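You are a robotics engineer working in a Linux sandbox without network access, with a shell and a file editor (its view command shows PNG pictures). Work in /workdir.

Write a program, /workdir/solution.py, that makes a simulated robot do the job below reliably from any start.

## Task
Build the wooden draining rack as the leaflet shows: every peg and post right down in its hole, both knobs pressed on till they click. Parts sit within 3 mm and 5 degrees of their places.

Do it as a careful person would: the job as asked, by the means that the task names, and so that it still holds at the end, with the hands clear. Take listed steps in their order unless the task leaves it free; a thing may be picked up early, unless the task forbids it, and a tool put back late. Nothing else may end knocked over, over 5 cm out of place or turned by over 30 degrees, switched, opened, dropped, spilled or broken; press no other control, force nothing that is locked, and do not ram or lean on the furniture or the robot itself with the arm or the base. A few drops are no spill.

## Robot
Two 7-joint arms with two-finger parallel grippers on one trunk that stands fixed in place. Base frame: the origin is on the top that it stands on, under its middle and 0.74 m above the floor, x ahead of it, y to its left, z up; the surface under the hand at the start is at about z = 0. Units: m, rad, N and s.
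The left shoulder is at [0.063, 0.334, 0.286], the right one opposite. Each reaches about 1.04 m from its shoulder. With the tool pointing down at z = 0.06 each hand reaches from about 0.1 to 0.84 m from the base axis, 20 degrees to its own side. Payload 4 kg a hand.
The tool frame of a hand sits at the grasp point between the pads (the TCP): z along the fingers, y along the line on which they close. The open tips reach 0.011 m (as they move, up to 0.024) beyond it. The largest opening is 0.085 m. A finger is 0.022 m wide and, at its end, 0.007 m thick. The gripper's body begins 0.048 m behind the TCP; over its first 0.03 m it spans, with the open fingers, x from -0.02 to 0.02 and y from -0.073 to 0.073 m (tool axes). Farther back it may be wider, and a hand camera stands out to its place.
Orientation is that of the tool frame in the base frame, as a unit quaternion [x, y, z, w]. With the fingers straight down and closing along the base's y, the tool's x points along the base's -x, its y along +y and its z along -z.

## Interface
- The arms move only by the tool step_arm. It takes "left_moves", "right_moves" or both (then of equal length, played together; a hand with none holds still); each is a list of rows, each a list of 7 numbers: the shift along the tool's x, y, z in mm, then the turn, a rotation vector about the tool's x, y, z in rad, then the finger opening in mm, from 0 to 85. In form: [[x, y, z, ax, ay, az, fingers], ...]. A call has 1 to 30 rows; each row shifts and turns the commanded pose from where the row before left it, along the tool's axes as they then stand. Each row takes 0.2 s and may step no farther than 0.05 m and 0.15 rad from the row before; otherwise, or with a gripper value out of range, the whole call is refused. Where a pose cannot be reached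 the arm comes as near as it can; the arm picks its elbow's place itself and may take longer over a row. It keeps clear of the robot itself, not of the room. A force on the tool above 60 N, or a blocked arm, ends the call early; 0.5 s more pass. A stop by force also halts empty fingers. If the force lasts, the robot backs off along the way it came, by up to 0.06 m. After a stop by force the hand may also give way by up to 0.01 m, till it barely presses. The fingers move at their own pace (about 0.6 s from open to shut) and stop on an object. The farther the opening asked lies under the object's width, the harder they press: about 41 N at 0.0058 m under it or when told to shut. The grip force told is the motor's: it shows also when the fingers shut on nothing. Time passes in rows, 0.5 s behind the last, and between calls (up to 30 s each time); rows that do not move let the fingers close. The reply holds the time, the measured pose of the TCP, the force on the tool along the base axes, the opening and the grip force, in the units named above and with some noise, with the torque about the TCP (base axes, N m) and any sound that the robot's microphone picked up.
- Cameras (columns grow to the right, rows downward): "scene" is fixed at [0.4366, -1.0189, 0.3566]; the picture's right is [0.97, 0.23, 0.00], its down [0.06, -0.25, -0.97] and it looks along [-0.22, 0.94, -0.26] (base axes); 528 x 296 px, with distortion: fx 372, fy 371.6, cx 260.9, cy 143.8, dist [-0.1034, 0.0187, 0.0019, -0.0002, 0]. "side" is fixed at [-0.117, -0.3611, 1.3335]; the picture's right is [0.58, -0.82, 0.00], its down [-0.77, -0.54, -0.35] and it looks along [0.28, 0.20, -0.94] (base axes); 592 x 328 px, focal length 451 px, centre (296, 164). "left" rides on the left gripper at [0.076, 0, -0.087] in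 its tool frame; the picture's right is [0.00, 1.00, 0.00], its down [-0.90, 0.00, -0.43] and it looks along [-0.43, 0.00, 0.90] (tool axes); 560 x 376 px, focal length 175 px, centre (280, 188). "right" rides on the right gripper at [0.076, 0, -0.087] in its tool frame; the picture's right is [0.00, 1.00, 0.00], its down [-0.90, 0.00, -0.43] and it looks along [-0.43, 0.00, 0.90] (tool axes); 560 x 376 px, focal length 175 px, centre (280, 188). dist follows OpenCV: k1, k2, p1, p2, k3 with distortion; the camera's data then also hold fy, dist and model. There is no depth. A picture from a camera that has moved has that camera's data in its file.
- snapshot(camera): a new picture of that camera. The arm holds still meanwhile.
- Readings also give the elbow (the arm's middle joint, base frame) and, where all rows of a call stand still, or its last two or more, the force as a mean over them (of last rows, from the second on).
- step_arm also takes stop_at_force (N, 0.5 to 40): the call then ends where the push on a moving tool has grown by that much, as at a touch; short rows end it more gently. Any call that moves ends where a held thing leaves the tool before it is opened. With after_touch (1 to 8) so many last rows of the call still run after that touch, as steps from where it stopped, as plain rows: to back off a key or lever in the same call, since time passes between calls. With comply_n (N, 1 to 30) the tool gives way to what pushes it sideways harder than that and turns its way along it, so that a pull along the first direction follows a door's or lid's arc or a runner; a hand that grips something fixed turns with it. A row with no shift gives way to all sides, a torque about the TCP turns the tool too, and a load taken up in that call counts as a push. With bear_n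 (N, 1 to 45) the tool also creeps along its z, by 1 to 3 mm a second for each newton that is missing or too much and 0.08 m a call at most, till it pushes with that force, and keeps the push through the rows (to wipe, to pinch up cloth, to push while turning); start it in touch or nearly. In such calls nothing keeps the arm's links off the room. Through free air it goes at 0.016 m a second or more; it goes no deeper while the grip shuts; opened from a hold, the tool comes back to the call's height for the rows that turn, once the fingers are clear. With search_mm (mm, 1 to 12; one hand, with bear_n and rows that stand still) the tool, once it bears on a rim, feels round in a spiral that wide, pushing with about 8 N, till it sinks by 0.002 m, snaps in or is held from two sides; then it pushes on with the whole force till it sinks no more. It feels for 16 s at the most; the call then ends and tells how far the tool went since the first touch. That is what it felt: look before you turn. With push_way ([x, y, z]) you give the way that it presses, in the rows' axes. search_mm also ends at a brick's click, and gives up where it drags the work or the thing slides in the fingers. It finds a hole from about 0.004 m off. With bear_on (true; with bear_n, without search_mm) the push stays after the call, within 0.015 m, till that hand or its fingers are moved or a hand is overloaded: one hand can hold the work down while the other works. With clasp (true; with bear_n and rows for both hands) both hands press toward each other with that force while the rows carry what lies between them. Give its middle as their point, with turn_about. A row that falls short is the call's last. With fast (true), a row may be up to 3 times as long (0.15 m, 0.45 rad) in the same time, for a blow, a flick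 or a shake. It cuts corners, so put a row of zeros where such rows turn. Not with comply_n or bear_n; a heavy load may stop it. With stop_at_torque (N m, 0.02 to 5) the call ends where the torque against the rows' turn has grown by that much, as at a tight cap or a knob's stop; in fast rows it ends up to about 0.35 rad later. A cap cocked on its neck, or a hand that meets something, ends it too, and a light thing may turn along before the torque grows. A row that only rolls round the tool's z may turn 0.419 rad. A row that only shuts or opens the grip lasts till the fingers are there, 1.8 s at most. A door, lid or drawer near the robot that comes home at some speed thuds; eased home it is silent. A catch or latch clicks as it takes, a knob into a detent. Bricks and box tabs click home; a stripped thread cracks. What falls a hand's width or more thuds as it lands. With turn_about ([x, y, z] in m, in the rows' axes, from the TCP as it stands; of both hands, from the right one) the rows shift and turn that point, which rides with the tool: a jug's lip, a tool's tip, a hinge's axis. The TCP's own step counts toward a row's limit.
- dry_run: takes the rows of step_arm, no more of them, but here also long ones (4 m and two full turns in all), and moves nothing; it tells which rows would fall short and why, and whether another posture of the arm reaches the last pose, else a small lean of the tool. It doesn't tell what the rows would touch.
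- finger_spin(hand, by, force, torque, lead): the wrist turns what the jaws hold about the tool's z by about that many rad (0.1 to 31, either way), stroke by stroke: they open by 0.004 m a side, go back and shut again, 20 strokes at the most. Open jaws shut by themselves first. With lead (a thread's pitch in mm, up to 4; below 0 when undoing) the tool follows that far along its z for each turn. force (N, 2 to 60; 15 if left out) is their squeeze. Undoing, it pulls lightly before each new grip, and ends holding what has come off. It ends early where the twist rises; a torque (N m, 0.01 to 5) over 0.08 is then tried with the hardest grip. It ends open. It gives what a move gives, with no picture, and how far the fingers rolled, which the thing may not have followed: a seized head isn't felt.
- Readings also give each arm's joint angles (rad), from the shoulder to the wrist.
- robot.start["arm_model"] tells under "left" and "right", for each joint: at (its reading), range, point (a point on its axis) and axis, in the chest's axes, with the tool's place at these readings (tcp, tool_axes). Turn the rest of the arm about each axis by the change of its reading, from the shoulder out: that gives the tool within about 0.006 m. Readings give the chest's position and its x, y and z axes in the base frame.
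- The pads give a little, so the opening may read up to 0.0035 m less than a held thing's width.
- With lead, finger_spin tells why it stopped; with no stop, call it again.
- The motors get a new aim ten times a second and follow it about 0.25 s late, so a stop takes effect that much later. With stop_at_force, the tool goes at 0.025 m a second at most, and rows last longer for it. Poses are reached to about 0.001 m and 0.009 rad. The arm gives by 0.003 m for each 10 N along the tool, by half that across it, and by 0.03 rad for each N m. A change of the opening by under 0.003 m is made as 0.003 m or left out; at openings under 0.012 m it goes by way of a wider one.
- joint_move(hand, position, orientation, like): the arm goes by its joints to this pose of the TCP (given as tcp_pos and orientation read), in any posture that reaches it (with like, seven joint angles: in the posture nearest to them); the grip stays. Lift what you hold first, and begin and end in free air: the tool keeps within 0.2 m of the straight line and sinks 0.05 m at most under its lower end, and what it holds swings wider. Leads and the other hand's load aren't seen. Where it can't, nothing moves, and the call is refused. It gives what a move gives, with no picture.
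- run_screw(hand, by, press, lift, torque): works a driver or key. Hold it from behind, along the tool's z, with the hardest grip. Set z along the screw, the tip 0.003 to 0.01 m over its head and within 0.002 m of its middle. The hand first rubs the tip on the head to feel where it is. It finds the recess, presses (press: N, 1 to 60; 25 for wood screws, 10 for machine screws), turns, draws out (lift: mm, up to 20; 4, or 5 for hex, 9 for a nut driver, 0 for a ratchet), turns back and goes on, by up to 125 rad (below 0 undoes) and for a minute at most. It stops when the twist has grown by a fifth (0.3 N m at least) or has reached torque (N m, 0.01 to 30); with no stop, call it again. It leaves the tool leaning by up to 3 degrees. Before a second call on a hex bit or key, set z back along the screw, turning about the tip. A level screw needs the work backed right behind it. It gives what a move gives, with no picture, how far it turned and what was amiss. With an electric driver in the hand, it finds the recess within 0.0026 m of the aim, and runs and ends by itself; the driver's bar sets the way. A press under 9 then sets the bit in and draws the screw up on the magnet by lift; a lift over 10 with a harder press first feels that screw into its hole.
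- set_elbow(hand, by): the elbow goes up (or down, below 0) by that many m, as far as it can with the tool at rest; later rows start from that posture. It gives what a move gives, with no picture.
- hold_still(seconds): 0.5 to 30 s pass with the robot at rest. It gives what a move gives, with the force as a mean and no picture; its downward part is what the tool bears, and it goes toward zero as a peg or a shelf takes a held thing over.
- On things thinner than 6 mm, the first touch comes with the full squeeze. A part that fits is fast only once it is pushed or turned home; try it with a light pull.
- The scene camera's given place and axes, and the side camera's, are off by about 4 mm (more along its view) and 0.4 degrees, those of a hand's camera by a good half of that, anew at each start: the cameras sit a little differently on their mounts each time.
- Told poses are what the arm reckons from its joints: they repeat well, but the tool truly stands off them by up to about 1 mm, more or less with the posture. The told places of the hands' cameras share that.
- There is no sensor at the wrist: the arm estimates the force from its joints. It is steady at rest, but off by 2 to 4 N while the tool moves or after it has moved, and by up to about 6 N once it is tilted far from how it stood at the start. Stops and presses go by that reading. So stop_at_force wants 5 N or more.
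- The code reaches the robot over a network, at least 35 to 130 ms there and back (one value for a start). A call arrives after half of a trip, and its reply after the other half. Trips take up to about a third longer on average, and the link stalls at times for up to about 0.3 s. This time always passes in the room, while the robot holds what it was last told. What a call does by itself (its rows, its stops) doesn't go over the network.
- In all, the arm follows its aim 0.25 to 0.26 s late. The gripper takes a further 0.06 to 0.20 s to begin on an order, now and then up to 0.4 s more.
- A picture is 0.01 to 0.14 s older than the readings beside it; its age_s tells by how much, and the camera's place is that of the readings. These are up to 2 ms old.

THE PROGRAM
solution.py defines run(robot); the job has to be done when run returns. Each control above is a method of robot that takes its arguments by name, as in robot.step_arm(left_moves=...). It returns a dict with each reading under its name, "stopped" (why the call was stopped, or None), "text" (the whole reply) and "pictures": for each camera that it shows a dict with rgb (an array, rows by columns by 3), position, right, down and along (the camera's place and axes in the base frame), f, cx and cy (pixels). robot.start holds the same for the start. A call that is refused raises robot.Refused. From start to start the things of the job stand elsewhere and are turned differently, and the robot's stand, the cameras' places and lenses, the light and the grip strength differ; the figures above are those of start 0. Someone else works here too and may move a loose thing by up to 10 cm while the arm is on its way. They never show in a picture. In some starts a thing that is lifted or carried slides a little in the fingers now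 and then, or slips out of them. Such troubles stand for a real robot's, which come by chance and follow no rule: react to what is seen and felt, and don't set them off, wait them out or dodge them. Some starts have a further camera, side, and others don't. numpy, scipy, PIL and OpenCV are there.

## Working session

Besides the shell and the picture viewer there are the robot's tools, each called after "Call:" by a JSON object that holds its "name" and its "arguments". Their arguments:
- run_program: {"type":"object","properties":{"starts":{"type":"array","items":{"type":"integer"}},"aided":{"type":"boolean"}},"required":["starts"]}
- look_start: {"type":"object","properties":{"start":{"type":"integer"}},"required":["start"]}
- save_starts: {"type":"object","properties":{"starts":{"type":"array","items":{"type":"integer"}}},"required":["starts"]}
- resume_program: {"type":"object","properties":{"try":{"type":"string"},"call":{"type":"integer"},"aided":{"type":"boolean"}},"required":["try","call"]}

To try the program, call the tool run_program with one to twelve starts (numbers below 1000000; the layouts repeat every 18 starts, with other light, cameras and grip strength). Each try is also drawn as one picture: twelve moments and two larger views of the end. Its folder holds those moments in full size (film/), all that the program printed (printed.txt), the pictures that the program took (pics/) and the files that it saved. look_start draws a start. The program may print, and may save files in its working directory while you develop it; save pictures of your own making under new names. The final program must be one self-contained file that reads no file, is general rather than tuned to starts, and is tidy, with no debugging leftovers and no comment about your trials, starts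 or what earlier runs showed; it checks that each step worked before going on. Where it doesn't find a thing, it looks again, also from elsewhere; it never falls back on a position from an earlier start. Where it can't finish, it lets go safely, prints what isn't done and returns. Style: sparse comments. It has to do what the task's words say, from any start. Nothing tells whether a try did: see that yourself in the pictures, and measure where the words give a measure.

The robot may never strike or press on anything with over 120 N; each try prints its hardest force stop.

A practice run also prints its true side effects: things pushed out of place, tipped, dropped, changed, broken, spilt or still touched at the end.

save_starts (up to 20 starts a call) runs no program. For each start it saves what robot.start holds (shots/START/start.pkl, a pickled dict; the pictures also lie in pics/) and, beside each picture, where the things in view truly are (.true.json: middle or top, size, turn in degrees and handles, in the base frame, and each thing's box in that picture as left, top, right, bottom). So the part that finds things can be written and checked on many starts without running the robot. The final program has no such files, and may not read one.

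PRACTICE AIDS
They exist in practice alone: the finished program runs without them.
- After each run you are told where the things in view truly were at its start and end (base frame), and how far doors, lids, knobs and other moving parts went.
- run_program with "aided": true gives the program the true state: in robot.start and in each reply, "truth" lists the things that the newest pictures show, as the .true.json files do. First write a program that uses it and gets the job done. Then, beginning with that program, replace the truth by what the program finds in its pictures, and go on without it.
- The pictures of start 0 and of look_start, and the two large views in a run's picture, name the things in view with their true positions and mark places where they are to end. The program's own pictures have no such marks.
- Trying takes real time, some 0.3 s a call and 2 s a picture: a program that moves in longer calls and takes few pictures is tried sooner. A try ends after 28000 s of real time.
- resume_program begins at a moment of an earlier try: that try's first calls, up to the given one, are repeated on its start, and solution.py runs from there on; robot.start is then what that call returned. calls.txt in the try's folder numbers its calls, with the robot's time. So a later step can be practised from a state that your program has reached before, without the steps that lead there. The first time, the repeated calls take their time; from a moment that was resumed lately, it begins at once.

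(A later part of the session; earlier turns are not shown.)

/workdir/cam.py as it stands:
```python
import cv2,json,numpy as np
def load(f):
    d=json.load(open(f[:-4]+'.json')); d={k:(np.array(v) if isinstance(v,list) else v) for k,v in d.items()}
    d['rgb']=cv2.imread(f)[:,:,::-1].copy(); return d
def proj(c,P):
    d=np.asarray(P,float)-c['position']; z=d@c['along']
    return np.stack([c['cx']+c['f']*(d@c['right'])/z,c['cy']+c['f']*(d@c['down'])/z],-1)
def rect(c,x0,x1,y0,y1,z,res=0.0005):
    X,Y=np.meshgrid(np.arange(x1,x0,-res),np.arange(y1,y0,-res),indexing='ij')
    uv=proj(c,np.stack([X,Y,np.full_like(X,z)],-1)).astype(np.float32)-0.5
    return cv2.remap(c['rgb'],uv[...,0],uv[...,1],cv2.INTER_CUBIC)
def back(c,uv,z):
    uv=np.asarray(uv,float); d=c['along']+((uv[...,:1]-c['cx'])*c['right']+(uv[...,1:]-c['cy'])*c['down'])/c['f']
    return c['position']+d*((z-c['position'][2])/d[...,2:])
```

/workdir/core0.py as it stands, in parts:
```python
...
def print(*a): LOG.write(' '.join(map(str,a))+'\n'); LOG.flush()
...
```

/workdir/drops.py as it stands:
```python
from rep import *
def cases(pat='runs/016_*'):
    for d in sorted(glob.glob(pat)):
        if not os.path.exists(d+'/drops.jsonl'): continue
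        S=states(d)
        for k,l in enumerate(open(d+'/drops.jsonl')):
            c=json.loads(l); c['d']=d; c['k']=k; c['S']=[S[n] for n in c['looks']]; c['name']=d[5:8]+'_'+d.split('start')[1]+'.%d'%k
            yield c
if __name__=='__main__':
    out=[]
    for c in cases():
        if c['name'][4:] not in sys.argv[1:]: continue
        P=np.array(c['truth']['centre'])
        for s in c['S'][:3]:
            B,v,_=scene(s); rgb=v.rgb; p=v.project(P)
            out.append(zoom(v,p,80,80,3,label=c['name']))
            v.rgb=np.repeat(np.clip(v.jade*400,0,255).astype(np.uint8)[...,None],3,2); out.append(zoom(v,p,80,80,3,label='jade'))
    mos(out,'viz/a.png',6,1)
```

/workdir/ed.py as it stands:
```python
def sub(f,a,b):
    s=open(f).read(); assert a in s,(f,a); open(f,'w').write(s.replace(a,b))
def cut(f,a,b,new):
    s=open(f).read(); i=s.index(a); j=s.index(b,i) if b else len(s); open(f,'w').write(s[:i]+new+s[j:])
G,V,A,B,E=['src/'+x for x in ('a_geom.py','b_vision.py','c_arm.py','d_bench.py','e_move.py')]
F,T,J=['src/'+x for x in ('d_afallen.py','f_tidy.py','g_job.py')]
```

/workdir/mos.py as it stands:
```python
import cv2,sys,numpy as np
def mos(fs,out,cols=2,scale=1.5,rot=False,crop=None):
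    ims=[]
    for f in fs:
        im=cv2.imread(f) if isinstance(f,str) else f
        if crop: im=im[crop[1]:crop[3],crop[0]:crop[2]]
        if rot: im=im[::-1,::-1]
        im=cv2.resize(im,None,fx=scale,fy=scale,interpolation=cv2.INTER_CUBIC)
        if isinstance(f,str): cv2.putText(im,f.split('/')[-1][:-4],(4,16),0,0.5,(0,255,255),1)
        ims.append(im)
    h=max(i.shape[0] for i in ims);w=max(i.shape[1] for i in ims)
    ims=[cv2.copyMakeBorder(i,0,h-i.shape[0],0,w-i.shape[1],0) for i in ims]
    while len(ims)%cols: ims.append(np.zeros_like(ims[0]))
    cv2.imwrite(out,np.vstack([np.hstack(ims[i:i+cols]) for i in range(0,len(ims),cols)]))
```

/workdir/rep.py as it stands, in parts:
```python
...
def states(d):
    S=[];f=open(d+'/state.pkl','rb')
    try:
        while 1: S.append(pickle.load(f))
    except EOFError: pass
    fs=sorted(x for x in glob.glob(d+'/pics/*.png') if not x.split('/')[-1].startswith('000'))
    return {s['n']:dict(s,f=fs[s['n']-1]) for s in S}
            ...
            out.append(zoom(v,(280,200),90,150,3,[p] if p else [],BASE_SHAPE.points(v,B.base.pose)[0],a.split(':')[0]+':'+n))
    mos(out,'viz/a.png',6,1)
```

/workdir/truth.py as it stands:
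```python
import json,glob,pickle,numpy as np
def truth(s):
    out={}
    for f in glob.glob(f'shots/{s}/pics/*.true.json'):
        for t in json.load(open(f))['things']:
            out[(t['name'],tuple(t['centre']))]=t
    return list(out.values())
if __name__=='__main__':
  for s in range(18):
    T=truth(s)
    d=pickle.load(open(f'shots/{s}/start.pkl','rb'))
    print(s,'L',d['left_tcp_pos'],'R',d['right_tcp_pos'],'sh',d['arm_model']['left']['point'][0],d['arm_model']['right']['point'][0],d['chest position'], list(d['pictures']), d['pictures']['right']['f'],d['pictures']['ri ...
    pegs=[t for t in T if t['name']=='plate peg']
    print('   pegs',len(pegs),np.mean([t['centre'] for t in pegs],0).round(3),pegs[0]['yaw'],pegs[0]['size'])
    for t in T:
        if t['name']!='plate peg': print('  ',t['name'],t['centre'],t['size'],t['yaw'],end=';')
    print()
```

```bash
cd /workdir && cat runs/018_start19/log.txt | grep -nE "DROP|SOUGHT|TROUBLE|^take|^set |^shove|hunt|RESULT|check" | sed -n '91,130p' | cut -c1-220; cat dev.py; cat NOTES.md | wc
```

```text
1571:SOUGHT pot looks 239-252 uv [0.037 -0.161] z 0.045 lean 3 (true 0 err (-1.000 -2.000 -3.000))
1694:TROUBLE the pot does not go into its hole
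1695:set pot -5.123 [0.159 -0.115 0.085 1.141 0.231]
1711:   hunt pot 3 ((0.215 [0.156 -0.109 0.041] [0.480 0.115] 0) (0.214 [0.155 -0.108 0.040] [6.4 0.1] 0))
1724:   hunt pot 6 ((0.160 [0.161 -0.109 0.045] [1.962 0.037] 0) (0.159 [0.160 -0.107 0.045] [2.015 -0.021] 0))
1725:SOUGHT pot looks 274-279 uv [0.021 -0.161] z 0.045 lean 2 (true 0 err (-1.000 -1.000 -3.000))
1836:TROUBLE the pot does not go into its hole
1837:set pot -5.136 [0.303 -0.329 0.087 0.008 0.113]
1853:   hunt pot 3 ((0.059 [0.308 -0.336 0.040] [1.172 0.191] 0) (0.059 [0.305 -0.325 0.040] [5.8 0.2] 0))
1866:   hunt pot 6 ((0.063 [0.312 -0.328 0.044] [1.381 -0.023] 0) (0.063 [0.311 -0.329 0.044] [1.148 0.014] 0))
1867:SOUGHT pot looks 301-306 uv [0.239 -0.010] z 0.044 lean 1 (true 0 err (-2.000 1.000 -4.000))
1997:RESULT pot [9.1 -7.0 5.7]
2002:   check [-9.2 6.3 -0.0] 0.719
2036:   hunt peg 3 ((0.090 [0.301 -0.241 0.050] [2.389 0.319] 0) (0.087 [0.301 -0.240 0.050] [2.428 0.311] 0))
2049:   hunt peg 6 ((0.040 [0.298 -0.240 0.053] [2.096 0.308] 0) (0.040 [0.300 -0.237 0.053] [2.306 0.273] 0))
2050:   hunt peg 6 ((0.040 [0.298 -0.240 0.053] [2.096 0.308] 0) (0.040 [0.295 -0.238 0.052] [1.861 0.245] 0))
2070:SOUGHT peg looks 331-340 uv [0.152 -0.022] z 0.050 lean 18 (true 111 err (15.000 -89.000 18.000))
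2071:TROUBLE the right arm was held up
2092:TROUBLE the right arm was held up
2113:TROUBLE the right arm was held up
2134:TROUBLE the right arm was held up
2155:TROUBLE the right arm was held up
2176:TROUBLE the right arm was held up
2197:TROUBLE the right arm was held up
2218:TROUBLE the right arm was held up
2239:TROUBLE the right arm was held up
2260:TROUBLE the right arm was held up
2281:TROUBLE the right arm was held up
2302:TROUBLE the right arm was held up
2323:TROUBLE the right arm was held up
2344:TROUBLE the right arm was held up
2365:TROUBLE the right arm was held up
2386:TROUBLE the right arm was held up
2407:TROUBLE the right arm was held up
2428:TROUBLE the right arm was held up
2449:TROUBLE the right arm was held up
2470:TROUBLE the right arm was held up
2491:TROUBLE the right arm was held up
2512:TROUBLE the right arm was held up
2533:TROUBLE the right arm was held up
import glob,json,sys,time,cv2,numpy as np,pickle,types
from cam import load
from mos import mos
from truth import truth
OFFLINE=True
for f in sorted(glob.glob('src/*.py'))+['dbg.py']: exec(compile(open(f).read(),f,'exec'))
def things(s):
    N={}
    for t in truth(s%18): N.setdefault(t['name'],[]).append(t)
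    return N
def tp(t): return np.array([*t['centre'][:2],np.radians(t['yaw'])])
def fake(s=0): return types.SimpleNamespace(start=pickle.load(open(f'shots/{s%18}/start.pkl','rb')))
     22     480    3050
```

```bash
cd /workdir && cat > v1.py <<'EOF'
from rep import *
out=[]
for a in sys.argv[1:]:
    d,ns=a.split(':'); d=glob.glob('runs/'+d.replace('_','_start'))[0]; S=states(d)
    for n in ns.split(','):
        s=S[int(n)]; im=cv2.imread(s['f']); cv2.putText(im,n,(2,14),0,0.5,(0,255,255),1); out.append(im)
mos(out,'viz/a.png',3,1)
EOF
python3 v1.py 018_19:158,170,172,175,178,181; sed -n '2003,2095p' runs/018_start19/log.txt | cut -c1-220 | sed 's/(hardest.*//' | tail -48
```

```text
    look#336 r
   hunt peg 6 ((0.040 [0.298 -0.240 0.053] [2.096 0.308] 0) (0.040 [0.300 -0.237 0.053] [2.306 0.273] 0))
   hunt peg 6 ((0.040 [0.298 -0.240 0.053] [2.096 0.308] 0) (0.040 [0.295 -0.238 0.052] [1.861 0.245] 0))
   dry right 7 every row is in reach
      r t2375 20 [300.4 -419.2 360.0] -0.000 0.150 F-1,1,1 g85.3    
    look#337 r
   dry right 5 every row is in reach
      r t2378 11 [299.0 -149.6 359.4] 0.002 0.148 F-0,-0,1 g85.3    
    look#338 r
   dry right 5 every row is in reach
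      r t2381 14 [300.9 -20.7 361.0] 1.568 -0.003 F-0,0,0 g85.3    
    look#339 r
   dry right 5 every row is in reach
      r t2385 14 [329.3 -220.5 359.9] 2.901 -0.002 F-1,1,1 g85.3    
    look#340 r
   dry right 10 every row is in reach
      r t2389 19 [350.7 -440.0 400.6] 0.960 -0.004 F-1,1,2 g85.3    
      r t2393 19 [212.5 -624.3 401.4] -0.918 -0.011 F-2,-0,-0 g85.3    (right hand out of reach, approached as far as the arm can: row 17 (row 17: joint 1 at its end (1 is at the shoulder); short by 0.007 m and 0.052 rad
   dry right 3 right hand would fall short: row 1, 2 (row 1: joint 1 at its end (1 is at the shoulder); short by 0.031 m and 0.244 rad; another posture of the arm reaches the last pose)
   dry right 5 right hand would fall short: row 3, 4 (row 3: joint 1 at its end (1 is at the shoulder); short by 0.015 m and 0.035 rad; another posture of the arm reaches the last pose)
   dry right 5 right hand would fall short: row 1, 2, 3, 4 (row 1: joint 1 at its end (1 is at the shoulder); short by 0.087 m and 0.035 rad; another posture of the arm reaches the last pose)
   dry right 5 right hand would fall short: row 1, 2, 3, 4 (row 1: joint 1 at its end (1 is at the shoulder); short by 0.207 m and 0.052 rad; another posture of the arm reaches the last pose)
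SOUGHT peg looks 331-340 uv [0.152 -0.022] z 0.050 lean 18 (true 111 err (15.000 -89.000 18.000))
TROUBLE the right arm was held up
   dry right 8 every row is in reach
      r t2397 14 [299.3 -419.5 401.2] 0.002 0.146 F-1,1,1 g85.3    
      r t2399 2 [300.6 -419.8 360.1] 0.000 0.150 F-2,1,1 g85.3  {'stop_a': 12}  
    look#341 r
   dry right 6 every row is in reach
      r t2402 11 [299.4 -149.3 360.6] 0.002 0.146 F-2,-1,1 g85.3    
    look#342 r
   dry right 6 every row is in reach
      r t2406 14 [300.5 -20.4 361.1] 1.569 -0.001 F-2,0,0 g85.3    
    look#343 r
   dry right 5 every row is in reach
      r t2409 14 [330.2 -220.1 359.9] 2.899 -0.005 F-2,1,1 g85.3    
    look#344 r
   dry right 10 every row is in reach
      r t2414 19 [350.7 -440.5 401.4] 0.963 0.004 F-1,0,1 g85.3    
      r t2418 19 [210.9 -622.6 399.6] -0.926 -0.006 F-1,1,0 g85.3    (right hand out of reach, approached as far as the arm can: row 17 (row 17: joint 1 at its end (1 is at the shoulder); short by 0.006 m and 0.035 rad) 
   dry right 2 right hand would fall short: row 1 (row 1: joint 1 at its end (1 is at the shoulder); short by 0.033 m and 0.244 rad; another posture of the arm reaches the last pose)
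   dry right 4 right hand would fall short: row 3 (row 3: joint 1 at its end (1 is at the shoulder); short by 0.013 m and 0.052 rad; another posture of the arm reaches the last pose)
   dry right 4 right hand would fall short: row 1, 2, 3 (row 1: joint 1 at its end (1 is at the shoulder); short by 0.089 m and 0.035 rad; another posture of the arm reaches the last pose)
   dry right 4 right hand would fall short: row 1, 2, 3 (row 1: joint 1 at its end (1 is at the shoulder); short by 0.209 m and 0.052 rad; another posture of the arm reaches the last pose)
TROUBLE the right arm was held up
   dry right 8 every row is in reach
      r t2422 14 [300.4 -419.5 399.1] -0.002 0.150 F-1,-1,0 g85.3    
      r t2424 1 [300.3 -420.4 359.8] -0.004 0.152 F-2,-0,1 g85.3  {'stop_a': 12}  
```

View /workdir/viz/a.png

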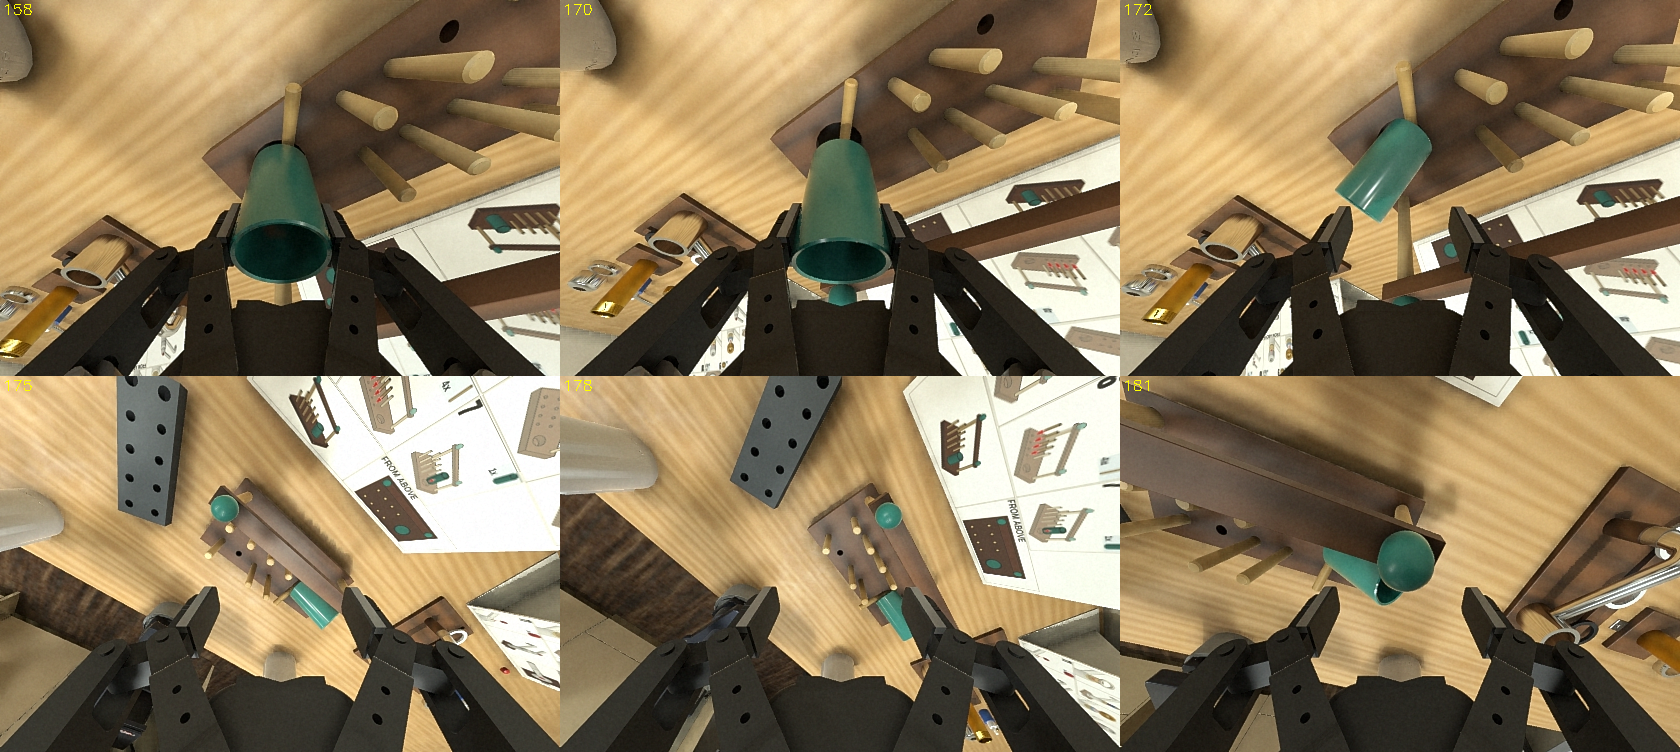

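```bash
cd /workdir && ls runs/018_start19/pics | wc -l; ls runs/018_start19/pics | grep png | sed -n '1,8p;150,160p'; ls runs/018_start19/pics | grep png | tail -3; grep -c "look#" runs/018_start19/log.txt; grep -c snapshot runs/018_start19/calls.txt; df -h /workdir | tail -1; du -sh runs
```

```text
1008
000_left.png
000_right.png
000_scene.png
000_side.png
015_right.png
019_right.png
022_right.png
026_right.png
1507_right.png
1511_right.png
1515_right.png
1519_right.png
1523_right.png
1525_right.png
1532_right.png
1534_right.png
1540_right.png
1545_right.png
1548_right.png
992_right.png
996_right.png
999_right.png
500
500
/dev/vda        252G  2.9G   79G   4% /
1.4G	runs
```

```bash
cd /workdir && python3 - <<'EOF'
from ed import *
sub('rep.py',"fs=sorted(x for x in glob.glob(d+'/pics/*.png') if not x.split('/')[-1].startswith('000'))","fs=sorted((x for x in glob.glob(d+'/pics/*.png') if not x.split('/')[-1].startswith('000')),key=lambda x:int(x.split('/')[-1].split('_')[0]))")
EOF
python3 v1.py 018_19:158,159,160,170,172,175; sed -n '735,790p' runs/018_start19/log.txt | cut -c1-220 | sed 's/(hardest.*//' | head -40
```

```text
plan peg 1.370 right 0.030 [0.153 -0.548 0.090 -1.167 0.150] [0.278 -0.012 0.100 1.869 0.150]
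   dry right 8 every row is in reach
   dry right 31 every row is in reach
      r t975 18 [152.9 -548.0 210.4] -1.168 0.149 F-0,-0,1 g30.4    
      r t978 2 [152.8 -547.8 141.8] -1.164 0.150 F0,-0,1 g30.4  {'stop_a': 12}  
      r t979 1 [152.8 -548.1 142.0] -1.164 0.149 F0,-0,1 g30.4    
      r t982 2 [153.4 -547.3 89.8] -1.164 0.150 F-1,1,2 g30.4  {'stop_a': 8}  
      r t983 2 [153.3 -547.4 89.7] -1.173 0.149 F-1,1,2 g12.0    
      r t984 3 [152.7 -547.6 115.3] -1.173 0.149 F-1,-0,1 g12.0 foot [152.5 -547.1 25.6]   
   dry right 25 every row is in reach
      r t990 22 [378.8 -338.2 294.2] 0.389 -0.005 F-2,0,0 g12.0 foot [390.9 -332.9 205.5]   
      r t994 22 [276.4 -14.0 164.3] 1.871 0.153 F0,-0,-0 g12.0 foot [276.5 -14.9 74.6]   
    look#116 r
   sight base [-2.322 -1.388 -1.206] 0.873
    look#117 r
   sight base [0.156 -0.045 0.220] 0.885
   gauge [-1.372 0.927 0.000] 1.000
      r t997 1 [277.3 -14.2 127.5] 1.870 0.152 F-1,1,1 g12.0 foot [276.2 -14.1 37.8] {'stop_a': 8}  
      r t998 1 [277.4 -14.2 127.8] 1.870 0.152 F-1,1,1 g12.0 foot [276.3 -14.1 38.1] {'stop_a': 8}  
      r t998 1 [276.1 -14.8 127.9] 1.870 0.152 F-0,-0,1 g12.0 foot [275.0 -14.7 38.2] {'stop_a': 8}  
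      r t999 1 [277.2 -14.9 128.0] 1.870 0.152 F-0,0,1 g12.0 foot [276.1 -14.8 38.3] {'stop_a': 8}  
    look#118 r
   gauge [-0.482 0.713 0.000] 0.806
      r t1000 1 [277.2 -14.9 123.4] 1.871 0.152 F-1,1,1 g12.0 foot [275.6 -14.1 33.7] {'stop_a': 8}  
      r t1002 5 [277.0 -14.7 113.9] 1.870 0.152 F-1,1,2 g12.0 foot [275.4 -13.9 24.2] {'stop_a': 7}  
      r t1003 6 [277.1 -14.7 99.5] 1.871 0.154 F-2,-2,14 g12.0 foot [275.5 -14.1 9.8] {'stop_a': 14}  
   lowered (0 0) [-0.248 0.342 -0.201]
      r t1004 3 [276.9 -14.3 99.1] 1.870 0.151 F-2,-2,20 g12.0 foot [275.4 -13.3 9.4] {'bear_n': 20}  
RESULT peg [-0.367 1.129 -0.599]
      r t1006 2 [276.7 -14.5 99.2] 1.871 0.153 F-0,0,0 g26.5    
      r t1007 2 [277.4 -15.4 144.4] 1.870 0.152 F-2,1,-0 g26.5    
    look#119 r
   sight base [0.006 0.293 0.514] 0.833
   check [0.031 -1.750 0.000] 0.933
plan peg 1.300 left 0.030 [0.234 0.151 0.098 -1.099 0.150] [0.275 -0.055 0.100 -2.059 0.150]
   dry right 13 every row is in reach
      r t1013 24 [378.2 -287.0 399.4] 0.618 0.003 F0,1,0 g26.5    
      r t1018 23 [179.2 -639.9 399.5] -1.203 0.002 F-1,1,1 g26.5    
   dry left 14 every row is in reach
   dry left 21 every row is in reach
```

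View /workdir/viz/a.png

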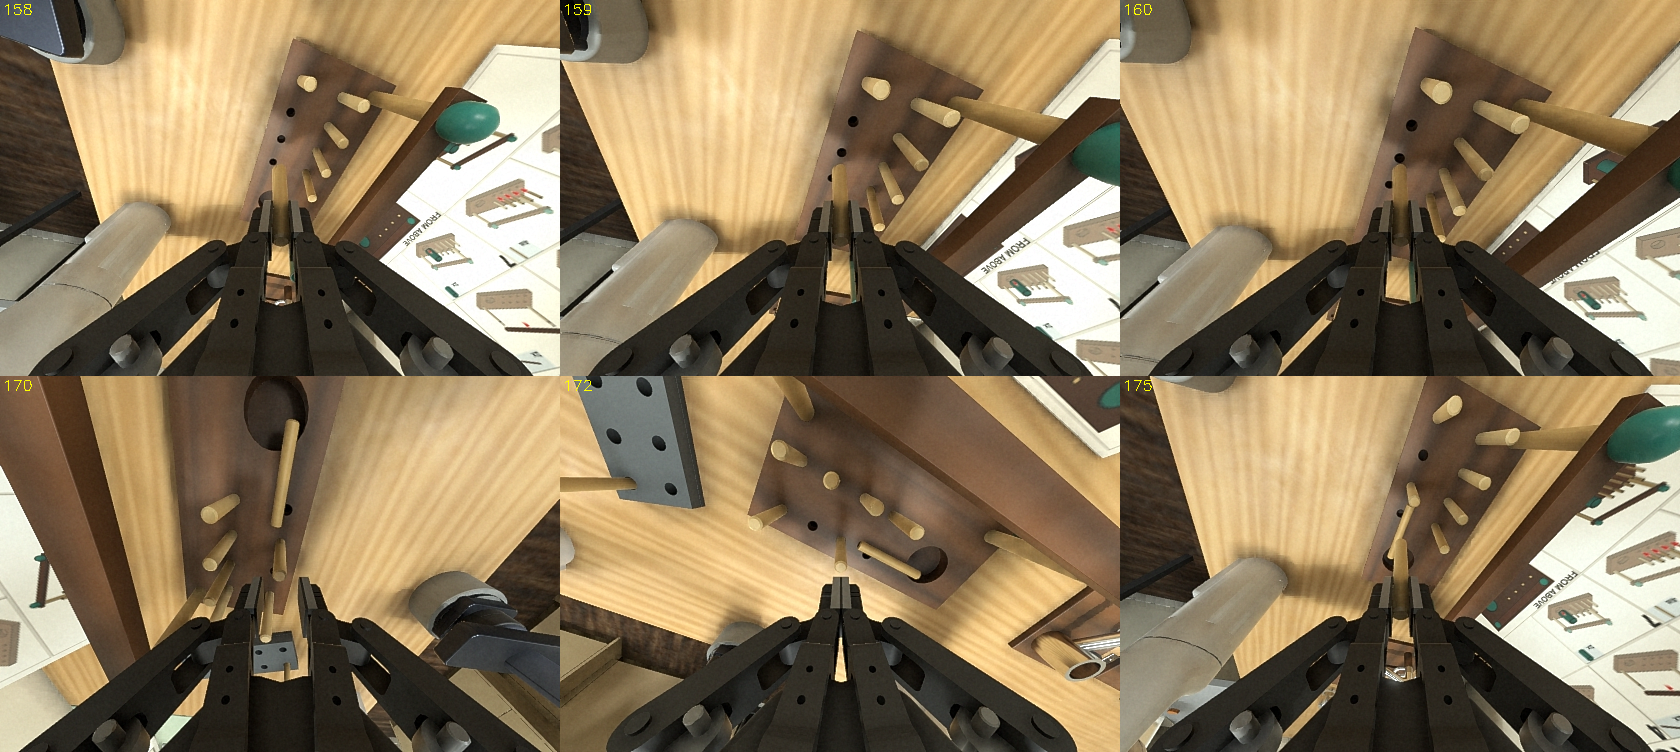

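```bash
cd /workdir && sed -n '654,672p' runs/018_start19/log.txt | cut -c1-220 | sed 's/(hardest.*//'; grep -n "" runs/018_start19/calls.txt | awk 'NR>1500 && NR<1530' | cut -c1-140; cat runs/018_start20/log.txt | grep -nE "DROP|SOUGHT|TROUBLE|^take|^set |^shove|hunt" | cut -c1-220; cat t16.py
```

```text
take peg 8.919 right 0.030 [0.247 0.242 0.041 -1.220 0.150] [0.247 0.242 0.065 -1.220 0.150]
   dry right 11 every row is in reach
      r t838 21 [187.6 70.8 209.3] 1.150 0.002 F-2,-0,1 g30.0    
      r t843 21 [246.5 241.5 210.7] -1.217 0.148 F-1,-1,0 g30.0    
      r t849 4 [248.3 241.9 64.6] -1.215 0.151 F-1,0,0 g30.0  {'stop_a': 12}  
      r t851 3 [247.5 241.6 39.9] -1.217 0.152 F-0,0,1 g30.0  {'stop_a': 8}  
      r t852 2 [247.4 241.7 40.3] -1.215 0.152 F-0,0,1 g12.0    
      r t853 1 [247.1 241.7 42.4] -1.215 0.152 F-1,-0,0 g12.0 foot [230.7 286.4 11.1]   
      r t854 3 [247.9 241.5 66.9] -1.217 0.152 F-2,-0,0 g12.0 foot [231.8 286.3 35.6] {'stop_a': 20}  
set peg -4.987 [0.240 0.364 0.055 2.334 -1.084]
   dry right 19 every row is in reach
      r t858 16 [459.6 252.8 125.7] 0.497 -0.449 F-1,1,0 g12.0 foot [440.6 242.6 73.0]   
      r t862 15 [240.3 363.4 125.4] 2.335 -1.092 F1,-1,1 g12.0 foot [230.1 373.6 70.3]   
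      r t864 2 [245.6 366.4 103.9] 2.333 -1.082 F-0,-2,2 g12.0 foot [237.0 377.3 48.6] {'stop_a': 12} STOP  the arm was blocked (upper arm on something outsi (the right upper arm leant on something, up to 70 N hardest pr
TROUBLE the right hand met something
   dry right 22 every row is in reach
      r t869 20 [548.3 3.5 357.5] 1.307 -0.534 F-0,0,1 g12.0 foot [543.4 -12.8 303.1]   (the right upper arm leant on something, up to 21 N hardest press of base, trunk or arm so far: 70 N stops so far: 1)
      r t873 19 [298.7 -418.2 360.1] -0.006 0.150 F-1,0,2 g12.0 foot [251.2 -417.7 328.7]   
    look#102 r
1501:1501 2280.2 s snapshot
1502:1502 2280.9 s step_arm
1503:1503 2281.7 s step_arm
1504:1504 2282.4 s step_arm
1505:1505 2283.2 s step_arm
1506:1506 2283.9 s step_arm
1507:1507 2285.5 s step_arm
1508:1508 2286.8 s step_arm
1509:1509 2286.9 s snapshot
1510:1510 2288.9 s step_arm
1511:1511 2289.7 s step_arm
1512:1512 2290.4 s step_arm
1513:1513 2291.1 s step_arm
1514:1514 2291.2 s snapshot
1515:1515 2291.9 s step_arm
1516:1516 2292.7 s step_arm
1517:1517 2293.4 s step_arm
1518:1518 2294.2 s step_arm
1519:1519 2294.9 s step_arm
1520:1520 2296.7 s step_arm
1521:1521 2298.1 s step_arm
1522:1522 2298.1 s snapshot
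1523:1523 2300.2 s step_arm
1524:1524 2300.2 s snapshot
1525:1525 2301.0 s step_arm
1526:1526 2303.1 s step_arm
1527:1527 2304.3 s step_arm
1528:1528 2305.7 s step_arm
1529:1529 2305.7 s snapshot
1:PLANNED DROPS (2 3 8 10 13)
186:DROP rail 2 8 [0.415 -0.024 0.132]
187:TROUBLE the rail was dropped on purpose
197:   hunt rail 3 ((0.431 [0.428 -0.034 0.007] [4.7 0.0] 1) (0.431 [0.428 -0.034 0.007] [1.532 0.000] 1))
208:   hunt rail 6 ((0.433 [0.428 -0.034 0.007] [1.532 0.000] 1) (0.431 [0.428 -0.034 0.007] [1.532 0.000] 1))
209:SOUGHT rail looks 29-34 uv [0.047 0.134] z 0.007 lean 0 (true 0 err (0.000 0.000 -0.000))
256:DROP knob 10 21 [0.309 -0.021 0.181]
257:TROUBLE the knob was dropped on purpose
267:   hunt knob 3 ((0.366 [0.274 -0.071 0.022] [3.532 1.550] 1) (0.348 [0.276 -0.070 0.022] [6.2 1.6] 1))
280:   hunt knob 6 ((0.377 [0.273 -0.070 0.022] [3.292 1.550] 1) (0.377 [0.273 -0.070 0.022] [3.308 1.550] 1))
281:SOUGHT knob looks 42-47 uv [0.101 -0.016] z 0.022 lean 89 (true 0 err (-3.000 0.000 -1.000))
from drops import *
def ground_of(B):
    g=COARSE.paint(B.base.solids()+B.holder.solids())
    for stand,bores,floor in ((B.base,BORES,HOLE_FLOOR),(B.holder,SOCKET_BORES,SOCKET_FLOOR)):
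        for u,v,r in bores: g[norm(COARSE.xy-place(stand.pose,(u,v)))<r]=floor
    return g
sel=sys.argv[1:]; out=[]; prev={}; cur=None
for c in cases('runs/01[67]_*'):
    if c['d']!=cur: cur=c['d']; prev={}
    if not c['truth']: continue
    if sel and not any(c['name'][4:].split('.')[0]==s.split('.')[0] for s in sel): continue
    views=[scene(s)[1] for s in c['S']]; B=scene(c['S'][0])[0]; part=B.parts[c['part']]; kind=part.kind
    for i,(o,a) in prev.items(): B.parts[i].origin,B.parts[i].axes=o,a
    known=[p for p in B.parts[2:] if p is not part and p.origin[0]>-0.9]
    t0=time.time()
    clues=[Clues(v,kind,B.base,B.holder,known) for v in views]
    area=(norm(COARSE.xy-c['at'][:2])<0.4)&(COARSE.xy[...,0]>-0.02)&(COARSE.xy[...,0]<0.54)&(abs(COARSE.xy[...,1])<0.46)
    G=guesses(clues,kind,ground_of(B),area); t1=time.time()
    R=sorted([polish(clues,kind,*g) for g in G],key=lambda r:-r[0])
    T=np.array(c['truth']['centre'])
    if not R: print(c['name'],'none'); continue
    s,p,rests=R[0]; A=attitude(*p[3:]); lean=np.degrees(np.arccos(np.clip(A[2,2],-1,1)))
    far=[r for r in R if norm(r[1][:3]-p[:3])>0.06]
    alt=[r for r in R if norm(r[1][:3]-p[:3])>0.015 or (attitude(*r[1][3:])[:,2]@A[:,2])**(2 if kind in(PEG,BAR) else 1)<0.7]
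    err=(p[:3]-T)*1000; tl=c['truth']['tilt']; dl=min(abs(lean-tl),abs(180-lean-tl)) if kind in (PEG,BAR) else abs(lean-tl)
    bad=norm(err)>4 or dl>6
    if bad or (far and far[0][0]>0.6*s) or (alt and kind is KNOB and alt[0][0]>s-0.015) or not os.environ.get('Q'): print(c['name'],kind.name,'%.2f'%s,'alt %.2f far %.2f'%(alt[0][0] if alt else 0,far[0][0] if far else 0),'R' if rests else '-',err.round(0),'lean %.0f/%d'%(lean,tl),'z',T[2],'BAD' if bad else '')
    part.axes=A; part.origin=p[:3]-A@kind.middle
    if not bad: prev[c['part']]=(part.origin,part.axes)
    else:
        G=guesses(clues,kind,ground_of(B),norm(COARSE.xy-T[:2])<0.05)
        if G:
            q=max([polish(clues,kind,*g) for g in G],key=lambda r:r[0]); A=attitude(*q[1][3:]); prev[c['part']]=(q[1][:3]-A@kind.middle,A); print('    local %.2f'%q[0],((q[1][:3]-T)*1000).round(0),np.degrees(q[1][4]).round())
    if c['name'][4:] in sel:
        for v,cl in zip(views,clues):
            w=100 if kind is not BAR else 200
            out.append(zoom(v,v.project(T),w,w,240/w,[part],label=c['name']))
            v.rgb=np.clip(128+250*cl.layers[...,:3]*(1,1,0.4),0,255).astype(np.uint8); out.append(zoom(v,v.project(T),w,w,240/w))
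if out: mos(out,'viz/a.png',6,1)
```

```bash
cd /workdir && awk '$2>835 && $2<872' runs/018_start19/calls.txt; awk '$2>2384 && $2<2398' runs/018_start19/calls.txt; cp solution.py /tmp/sol_keep.py; cat > solution.py <<'EOF'
import numpy as np
def show(r,t):
    print(t,'elbow',r['right_elbow'],'tcp',r['right_tcp_pos'],'q',r['right_joint angles'],'t',r['clock'],r.get('stopped'))
def run(robot):
    show(robot.start,'start')
    r=robot.set_elbow(hand='right',by=0.5); show(r,'up'); print(r['text'][-600:])
    r=robot.set_elbow(hand='right',by=0.5); show(r,'up'); print(r['text'][-300:])
EOF
```

```text
494 838.2 s step_arm
495 843.0 s step_arm
496 849.4 s step_arm
497 850.9 s step_arm
498 852.2 s step_arm
499 853.0 s step_arm
500 854.5 s step_arm
501 854.7 s dry_run
502 858.5 s step_arm
503 862.1 s step_arm
504 864.3 s step_arm
505 864.4 s dry_run
506 869.1 s step_arm
1588 2384.6 s step_arm
1589 2384.7 s snapshot
1590 2384.8 s dry_run
1591 2389.1 s step_arm
1592 2393.3 s step_arm
1593 2393.4 s dry_run
1594 2393.5 s dry_run
1595 2393.5 s dry_run
1596 2393.6 s dry_run
1597 2393.6 s dry_run
1598 2397.0 s step_arm
```

Call:
{"name": "resume_program", "arguments": {"try": "018_start19", "call": 503}}

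```text
start 19: the program crashed; ended at 862 s after 1 calls; force stops 0; side effects: dr peg3 is still touched; picture: runs/019_start19/film.png
truly, at the start (base frame, m): rack base middle [0.323, -0.09, 0.015], turned -90.0 degrees; plate peg middle [0.233, 0.148, 0.056], turned -69.0 degrees; plate peg middle [0.217, 0.19, 0.056], turned -69.0 degrees; plate peg middle [0.275, 0.164, 0.056], turned -69.0 degrees; plate peg middle [0.259, 0.206, 0.056], turned -69.0 degrees; plate peg middle [0.317, 0.18, 0.056], turned -69.0 degrees; plate peg middle [0.301, 0.222, 0.056], turned -69.0 degrees; plate peg middle [0.359, 0.196, 0.056], turned -69.0 degrees; plate peg middle [0.343, 0.238, 0.056], turned -69.0 degrees; rail post middle [0.402, 0.212, 0.089], turned -69.0 degrees; rail post middle [0.385, 0.254, 0.089], turned -69.0 degrees; cloth rail middle [0.127, -0.064, 0.007], turned -99.0 degrees; cutlery pot middle [0.407, -0.29, 0.048], turned -175.0 degrees; rail knob middle [0.215, -0.272, 0.013], turned 31.0 degrees; rail knob middle [0.207, -0.394, 0.013], turned 158.0 degrees; rack leaflet middle [0.599, -0.065, 0.133], turned -89.0 degrees
truly, at the end (base frame, m): rack base middle [0.323, -0.09, 0.015], turned -90.0 degrees; plate peg middle [0.234, 0.149, 0.056], turned -69.0 degrees; plate peg middle [0.217, 0.191, 0.056], turned -69.0 degrees; plate peg middle [0.277, 0.025, 0.058], turned 179.0 degrees; plate peg middle [0.23, 0.375, 0.118], turned -51.0 degrees; plate peg middle [0.335, -0.054, 0.058], turned 129.0 degrees; plate peg middle [0.335, -0.095, 0.058], turned 92.0 degrees; plate peg middle [0.335, 0.025, 0.058], turned 134.0 degrees; plate peg middle [0.335, -0.015, 0.058], turned -76.0 degrees; rail post middle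 [0.375, 0.038, 0.091], turned 37.0 degrees; rail post middle [0.375, -0.218, 0.091], turned 105.0 degrees; cloth rail middle [0.376, -0.09, 0.152], turned -90.0 degrees; cutlery pot middle [0.407, -0.29, 0.048], turned -175.0 degrees; rail knob middle [0.375, -0.218, 0.172], turned 122.0 degrees; rail knob middle [0.375, 0.039, 0.172], turned 14.0 degrees; peg holder middle [0.31, 0.202, 0.012], turned -69.0 degrees
truly, parts that move: white pizza box right lid wing turns from 90 (shut) to 0 (open) degrees: 0 at the start, 0 to 0 on the way, 0 at the end; white pizza box lid flap turns from 90 (shut) to 0 (open) degrees: 0 at the start, 0 to 0 on the way, 0 at the end
start elbow [0.4351, -0.147, 0.2289] tcp [0.2403, 0.3633, 0.1254] q [0.485, 1.721, -1.759, 1.127, 0.932, 0.929, 1.005] t 862.1 None
Traceback (most recent call last):
  File "solution.py", line 6, in run
    r=robot.set_elbow(hand='right',by=0.5); show(r,'up'); print(r['text'][-600:])
Refused: 0.5 is not a number from -0.4 to 0.4
```

```bash
cd /workdir && sed -i 's/by=0.5/by=0.4/g' solution.py && grep -c "leant on" runs/*/log.txt | grep -v ":0"
```

```text
runs/018_start19/log.txt:2
```

Call:
{"name": "resume_program", "arguments": {"try": "018_start19", "call": 503}}

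```text
start 19: the program ran to its end; ended at 868 s after 2 calls; force stops 0; side effects: dr peg3 is still touched; picture: runs/020_start19/film.png
truly, at the start (base frame, m): rack base middle [0.323, -0.09, 0.015], turned -90.0 degrees; plate peg middle [0.233, 0.148, 0.056], turned -69.0 degrees; plate peg middle [0.217, 0.19, 0.056], turned -69.0 degrees; plate peg middle [0.275, 0.164, 0.056], turned -69.0 degrees; plate peg middle [0.259, 0.206, 0.056], turned -69.0 degrees; plate peg middle [0.317, 0.18, 0.056], turned -69.0 degrees; plate peg middle [0.301, 0.222, 0.056], turned -69.0 degrees; plate peg middle [0.359, 0.196, 0.056], turned -69.0 degrees; plate peg middle [0.343, 0.238, 0.056], turned -69.0 degrees; rail post middle [0.402, 0.212, 0.089], turned -69.0 degrees; rail post middle [0.385, 0.254, 0.089], turned -69.0 degrees; cloth rail middle [0.127, -0.064, 0.007], turned -99.0 degrees; cutlery pot middle [0.407, -0.29, 0.048], turned -175.0 degrees; rail knob middle [0.215, -0.272, 0.013], turned 31.0 degrees; rail knob middle [0.207, -0.394, 0.013], turned 158.0 degrees; rack leaflet middle [0.599, -0.065, 0.133], turned -89.0 degrees
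truly, at the end (base frame, m): rack base middle [0.323, -0.09, 0.015], turned -90.0 degrees; plate peg middle [0.234, 0.149, 0.056], turned -69.0 degrees; plate peg middle [0.217, 0.191, 0.056], turned -69.0 degrees; plate peg middle [0.277, 0.025, 0.058], turned 179.0 degrees; plate peg middle [0.23, 0.374, 0.118], turned -51.0 degrees; plate peg middle [0.335, -0.054, 0.058], turned 129.0 degrees; plate peg middle [0.335, -0.095, 0.058], turned 92.0 degrees; plate peg middle [0.335, 0.025, 0.058], turned 134.0 degrees; plate peg middle [0.335, -0.015, 0.058], turned -76.0 degrees; rail post middle [0.375, 0.038, 0.091], turned 37.0 degrees; rail post middle [0.375, -0.218, 0.091], turned 105.0 degrees; cloth rail middle [0.376, -0.09, 0.152], turned -90.0 degrees; cutlery pot middle [0.407, -0.29, 0.048], turned -175.0 degrees; rail knob middle [0.375, -0.218, 0.172], turned 122.0 degrees; rail knob middle [0.375, 0.039, 0.172], turned 14.0 degrees; peg holder middle [0.31, 0.202, 0.012], turned -69.0 degrees
start elbow [0.4351, -0.147, 0.2289] tcp [0.2403, 0.3633, 0.1254] q [0.485, 1.721, -1.759, 1.127, 0.932, 0.929, 1.005] t 862.1 None
up elbow [0.3209, -0.053, 0.4659] tcp [0.2402, 0.3632, 0.1253] q [0.831, 1.131, -0.211, 1.15, -1.11, 1.042, 2.119] t 867.2 None
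r_force: 0.1
left_joint angles: [-0.709, 0.03, 0.522, 1.529, -0.014, 1.587, 0.024]
left_elbow: [0.0681, 0.3448, 0.706]
right_tcp_pos: [0.2402, 0.3632, 0.1253]
right_orientation: [0.337, 0.786, 0.202, -0.478]
right_wrist_force: [-1.2, -1.0, 0.9]
right_moment: [0.13, 0.23, -0.2]
right_finger_gap: 0.012
right_gripper_force: 30.9
right_joint angles: [0.831, 1.131, -0.211, 1.15, -1.11, 1.042, 2.119]
right_elbow: [0.3209, -0.053, 0.4659]
right hand out of reach, approached as far as the arm can: row 1
chest position: [-0.0, 0.0, 0.2857]
chest axes: [[1.0, 0.0, 0.0], [0.0, 1.0, 0.0], [0.0, 0.0, 1.0]]
up elbow [0.3209, -0.053, 0.4659] tcp [0.2404, 0.3632, 0.1251] q [0.829, 1.131, -0.213, 1.15, -1.108, 1.04, 2.119] t 868.0 None
2
right_gripper_force: 31.2
right_joint angles: [0.829, 1.131, -0.213, 1.15, -1.108, 1.04, 2.119]
right_elbow: [0.3209, -0.053, 0.4659]
right hand out of reach, approached as far as the arm can: row 1
chest position: [-0.0, 0.0, 0.2857]
chest axes: [[1.0, 0.0, 0.0], [0.0, 1.0, 0.0], [0.0, 0.0, 1.0]]
```

```bash
cd /workdir && cp /tmp/sol_keep.py solution.py && cat drops.py && cat t17.py && python3 v1.py 018_19:301,302,303,304,305,306
```

```text
from rep import *
def cases(pat='runs/016_*'):
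    for d in sorted(glob.glob(pat)):
        if not os.path.exists(d+'/drops.jsonl'): continue
        S=states(d)
        for k,l in enumerate(open(d+'/drops.jsonl')):
            c=json.loads(l); c['d']=d; c['k']=k; c['S']=[S[n] for n in c['looks']]; c['name']=d[5:8]+'_'+d.split('start')[1]+'.%d'%k
            yield c
if __name__=='__main__':
    out=[]
    for c in cases():
        if c['name'][4:] not in sys.argv[1:]: continue
        P=np.array(c['truth']['centre'])
        for s in c['S'][:3]:
            B,v,_=scene(s); rgb=v.rgb; p=v.project(P)
            out.append(zoom(v,p,80,80,3,label=c['name']))
            v.rgb=np.repeat(np.clip(v.jade*400,0,255).astype(np.uint8)[...,None],3,2); out.append(zoom(v,p,80,80,3,label='jade'))
    mos(out,'viz/a.png',6,1)
from drops import *
out=[]
C={c['name'][4:]:c for c in cases('runs/01[67]_*')}
for n in sys.argv[1:]:
    n,k=n.split(':'); c=C[n]; s=c['S'][int(k)]; B,v,_=scene(s); part=B.parts[c['part']]
    cl=Clues(v,part.kind,B.base,B.holder,[p for p in B.parts[2:] if p is not part and p.origin[0]>-0.9])
    out.append(zoom(v,(280,150),400,300,1,label=n))
    v.rgb=np.clip(128+250*cl.layers[...,:3]*(1,1,0.0),0,255).astype(np.uint8); out.append(zoom(v,(280,150),400,300,1))
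    v.rgb=np.repeat(np.clip(v.yellow*400+200,0,255).astype(np.uint8)[...,None],3,2); out.append(zoom(v,(280,150),400,300,1))
mos(out,'viz/a.png',3,1)
```

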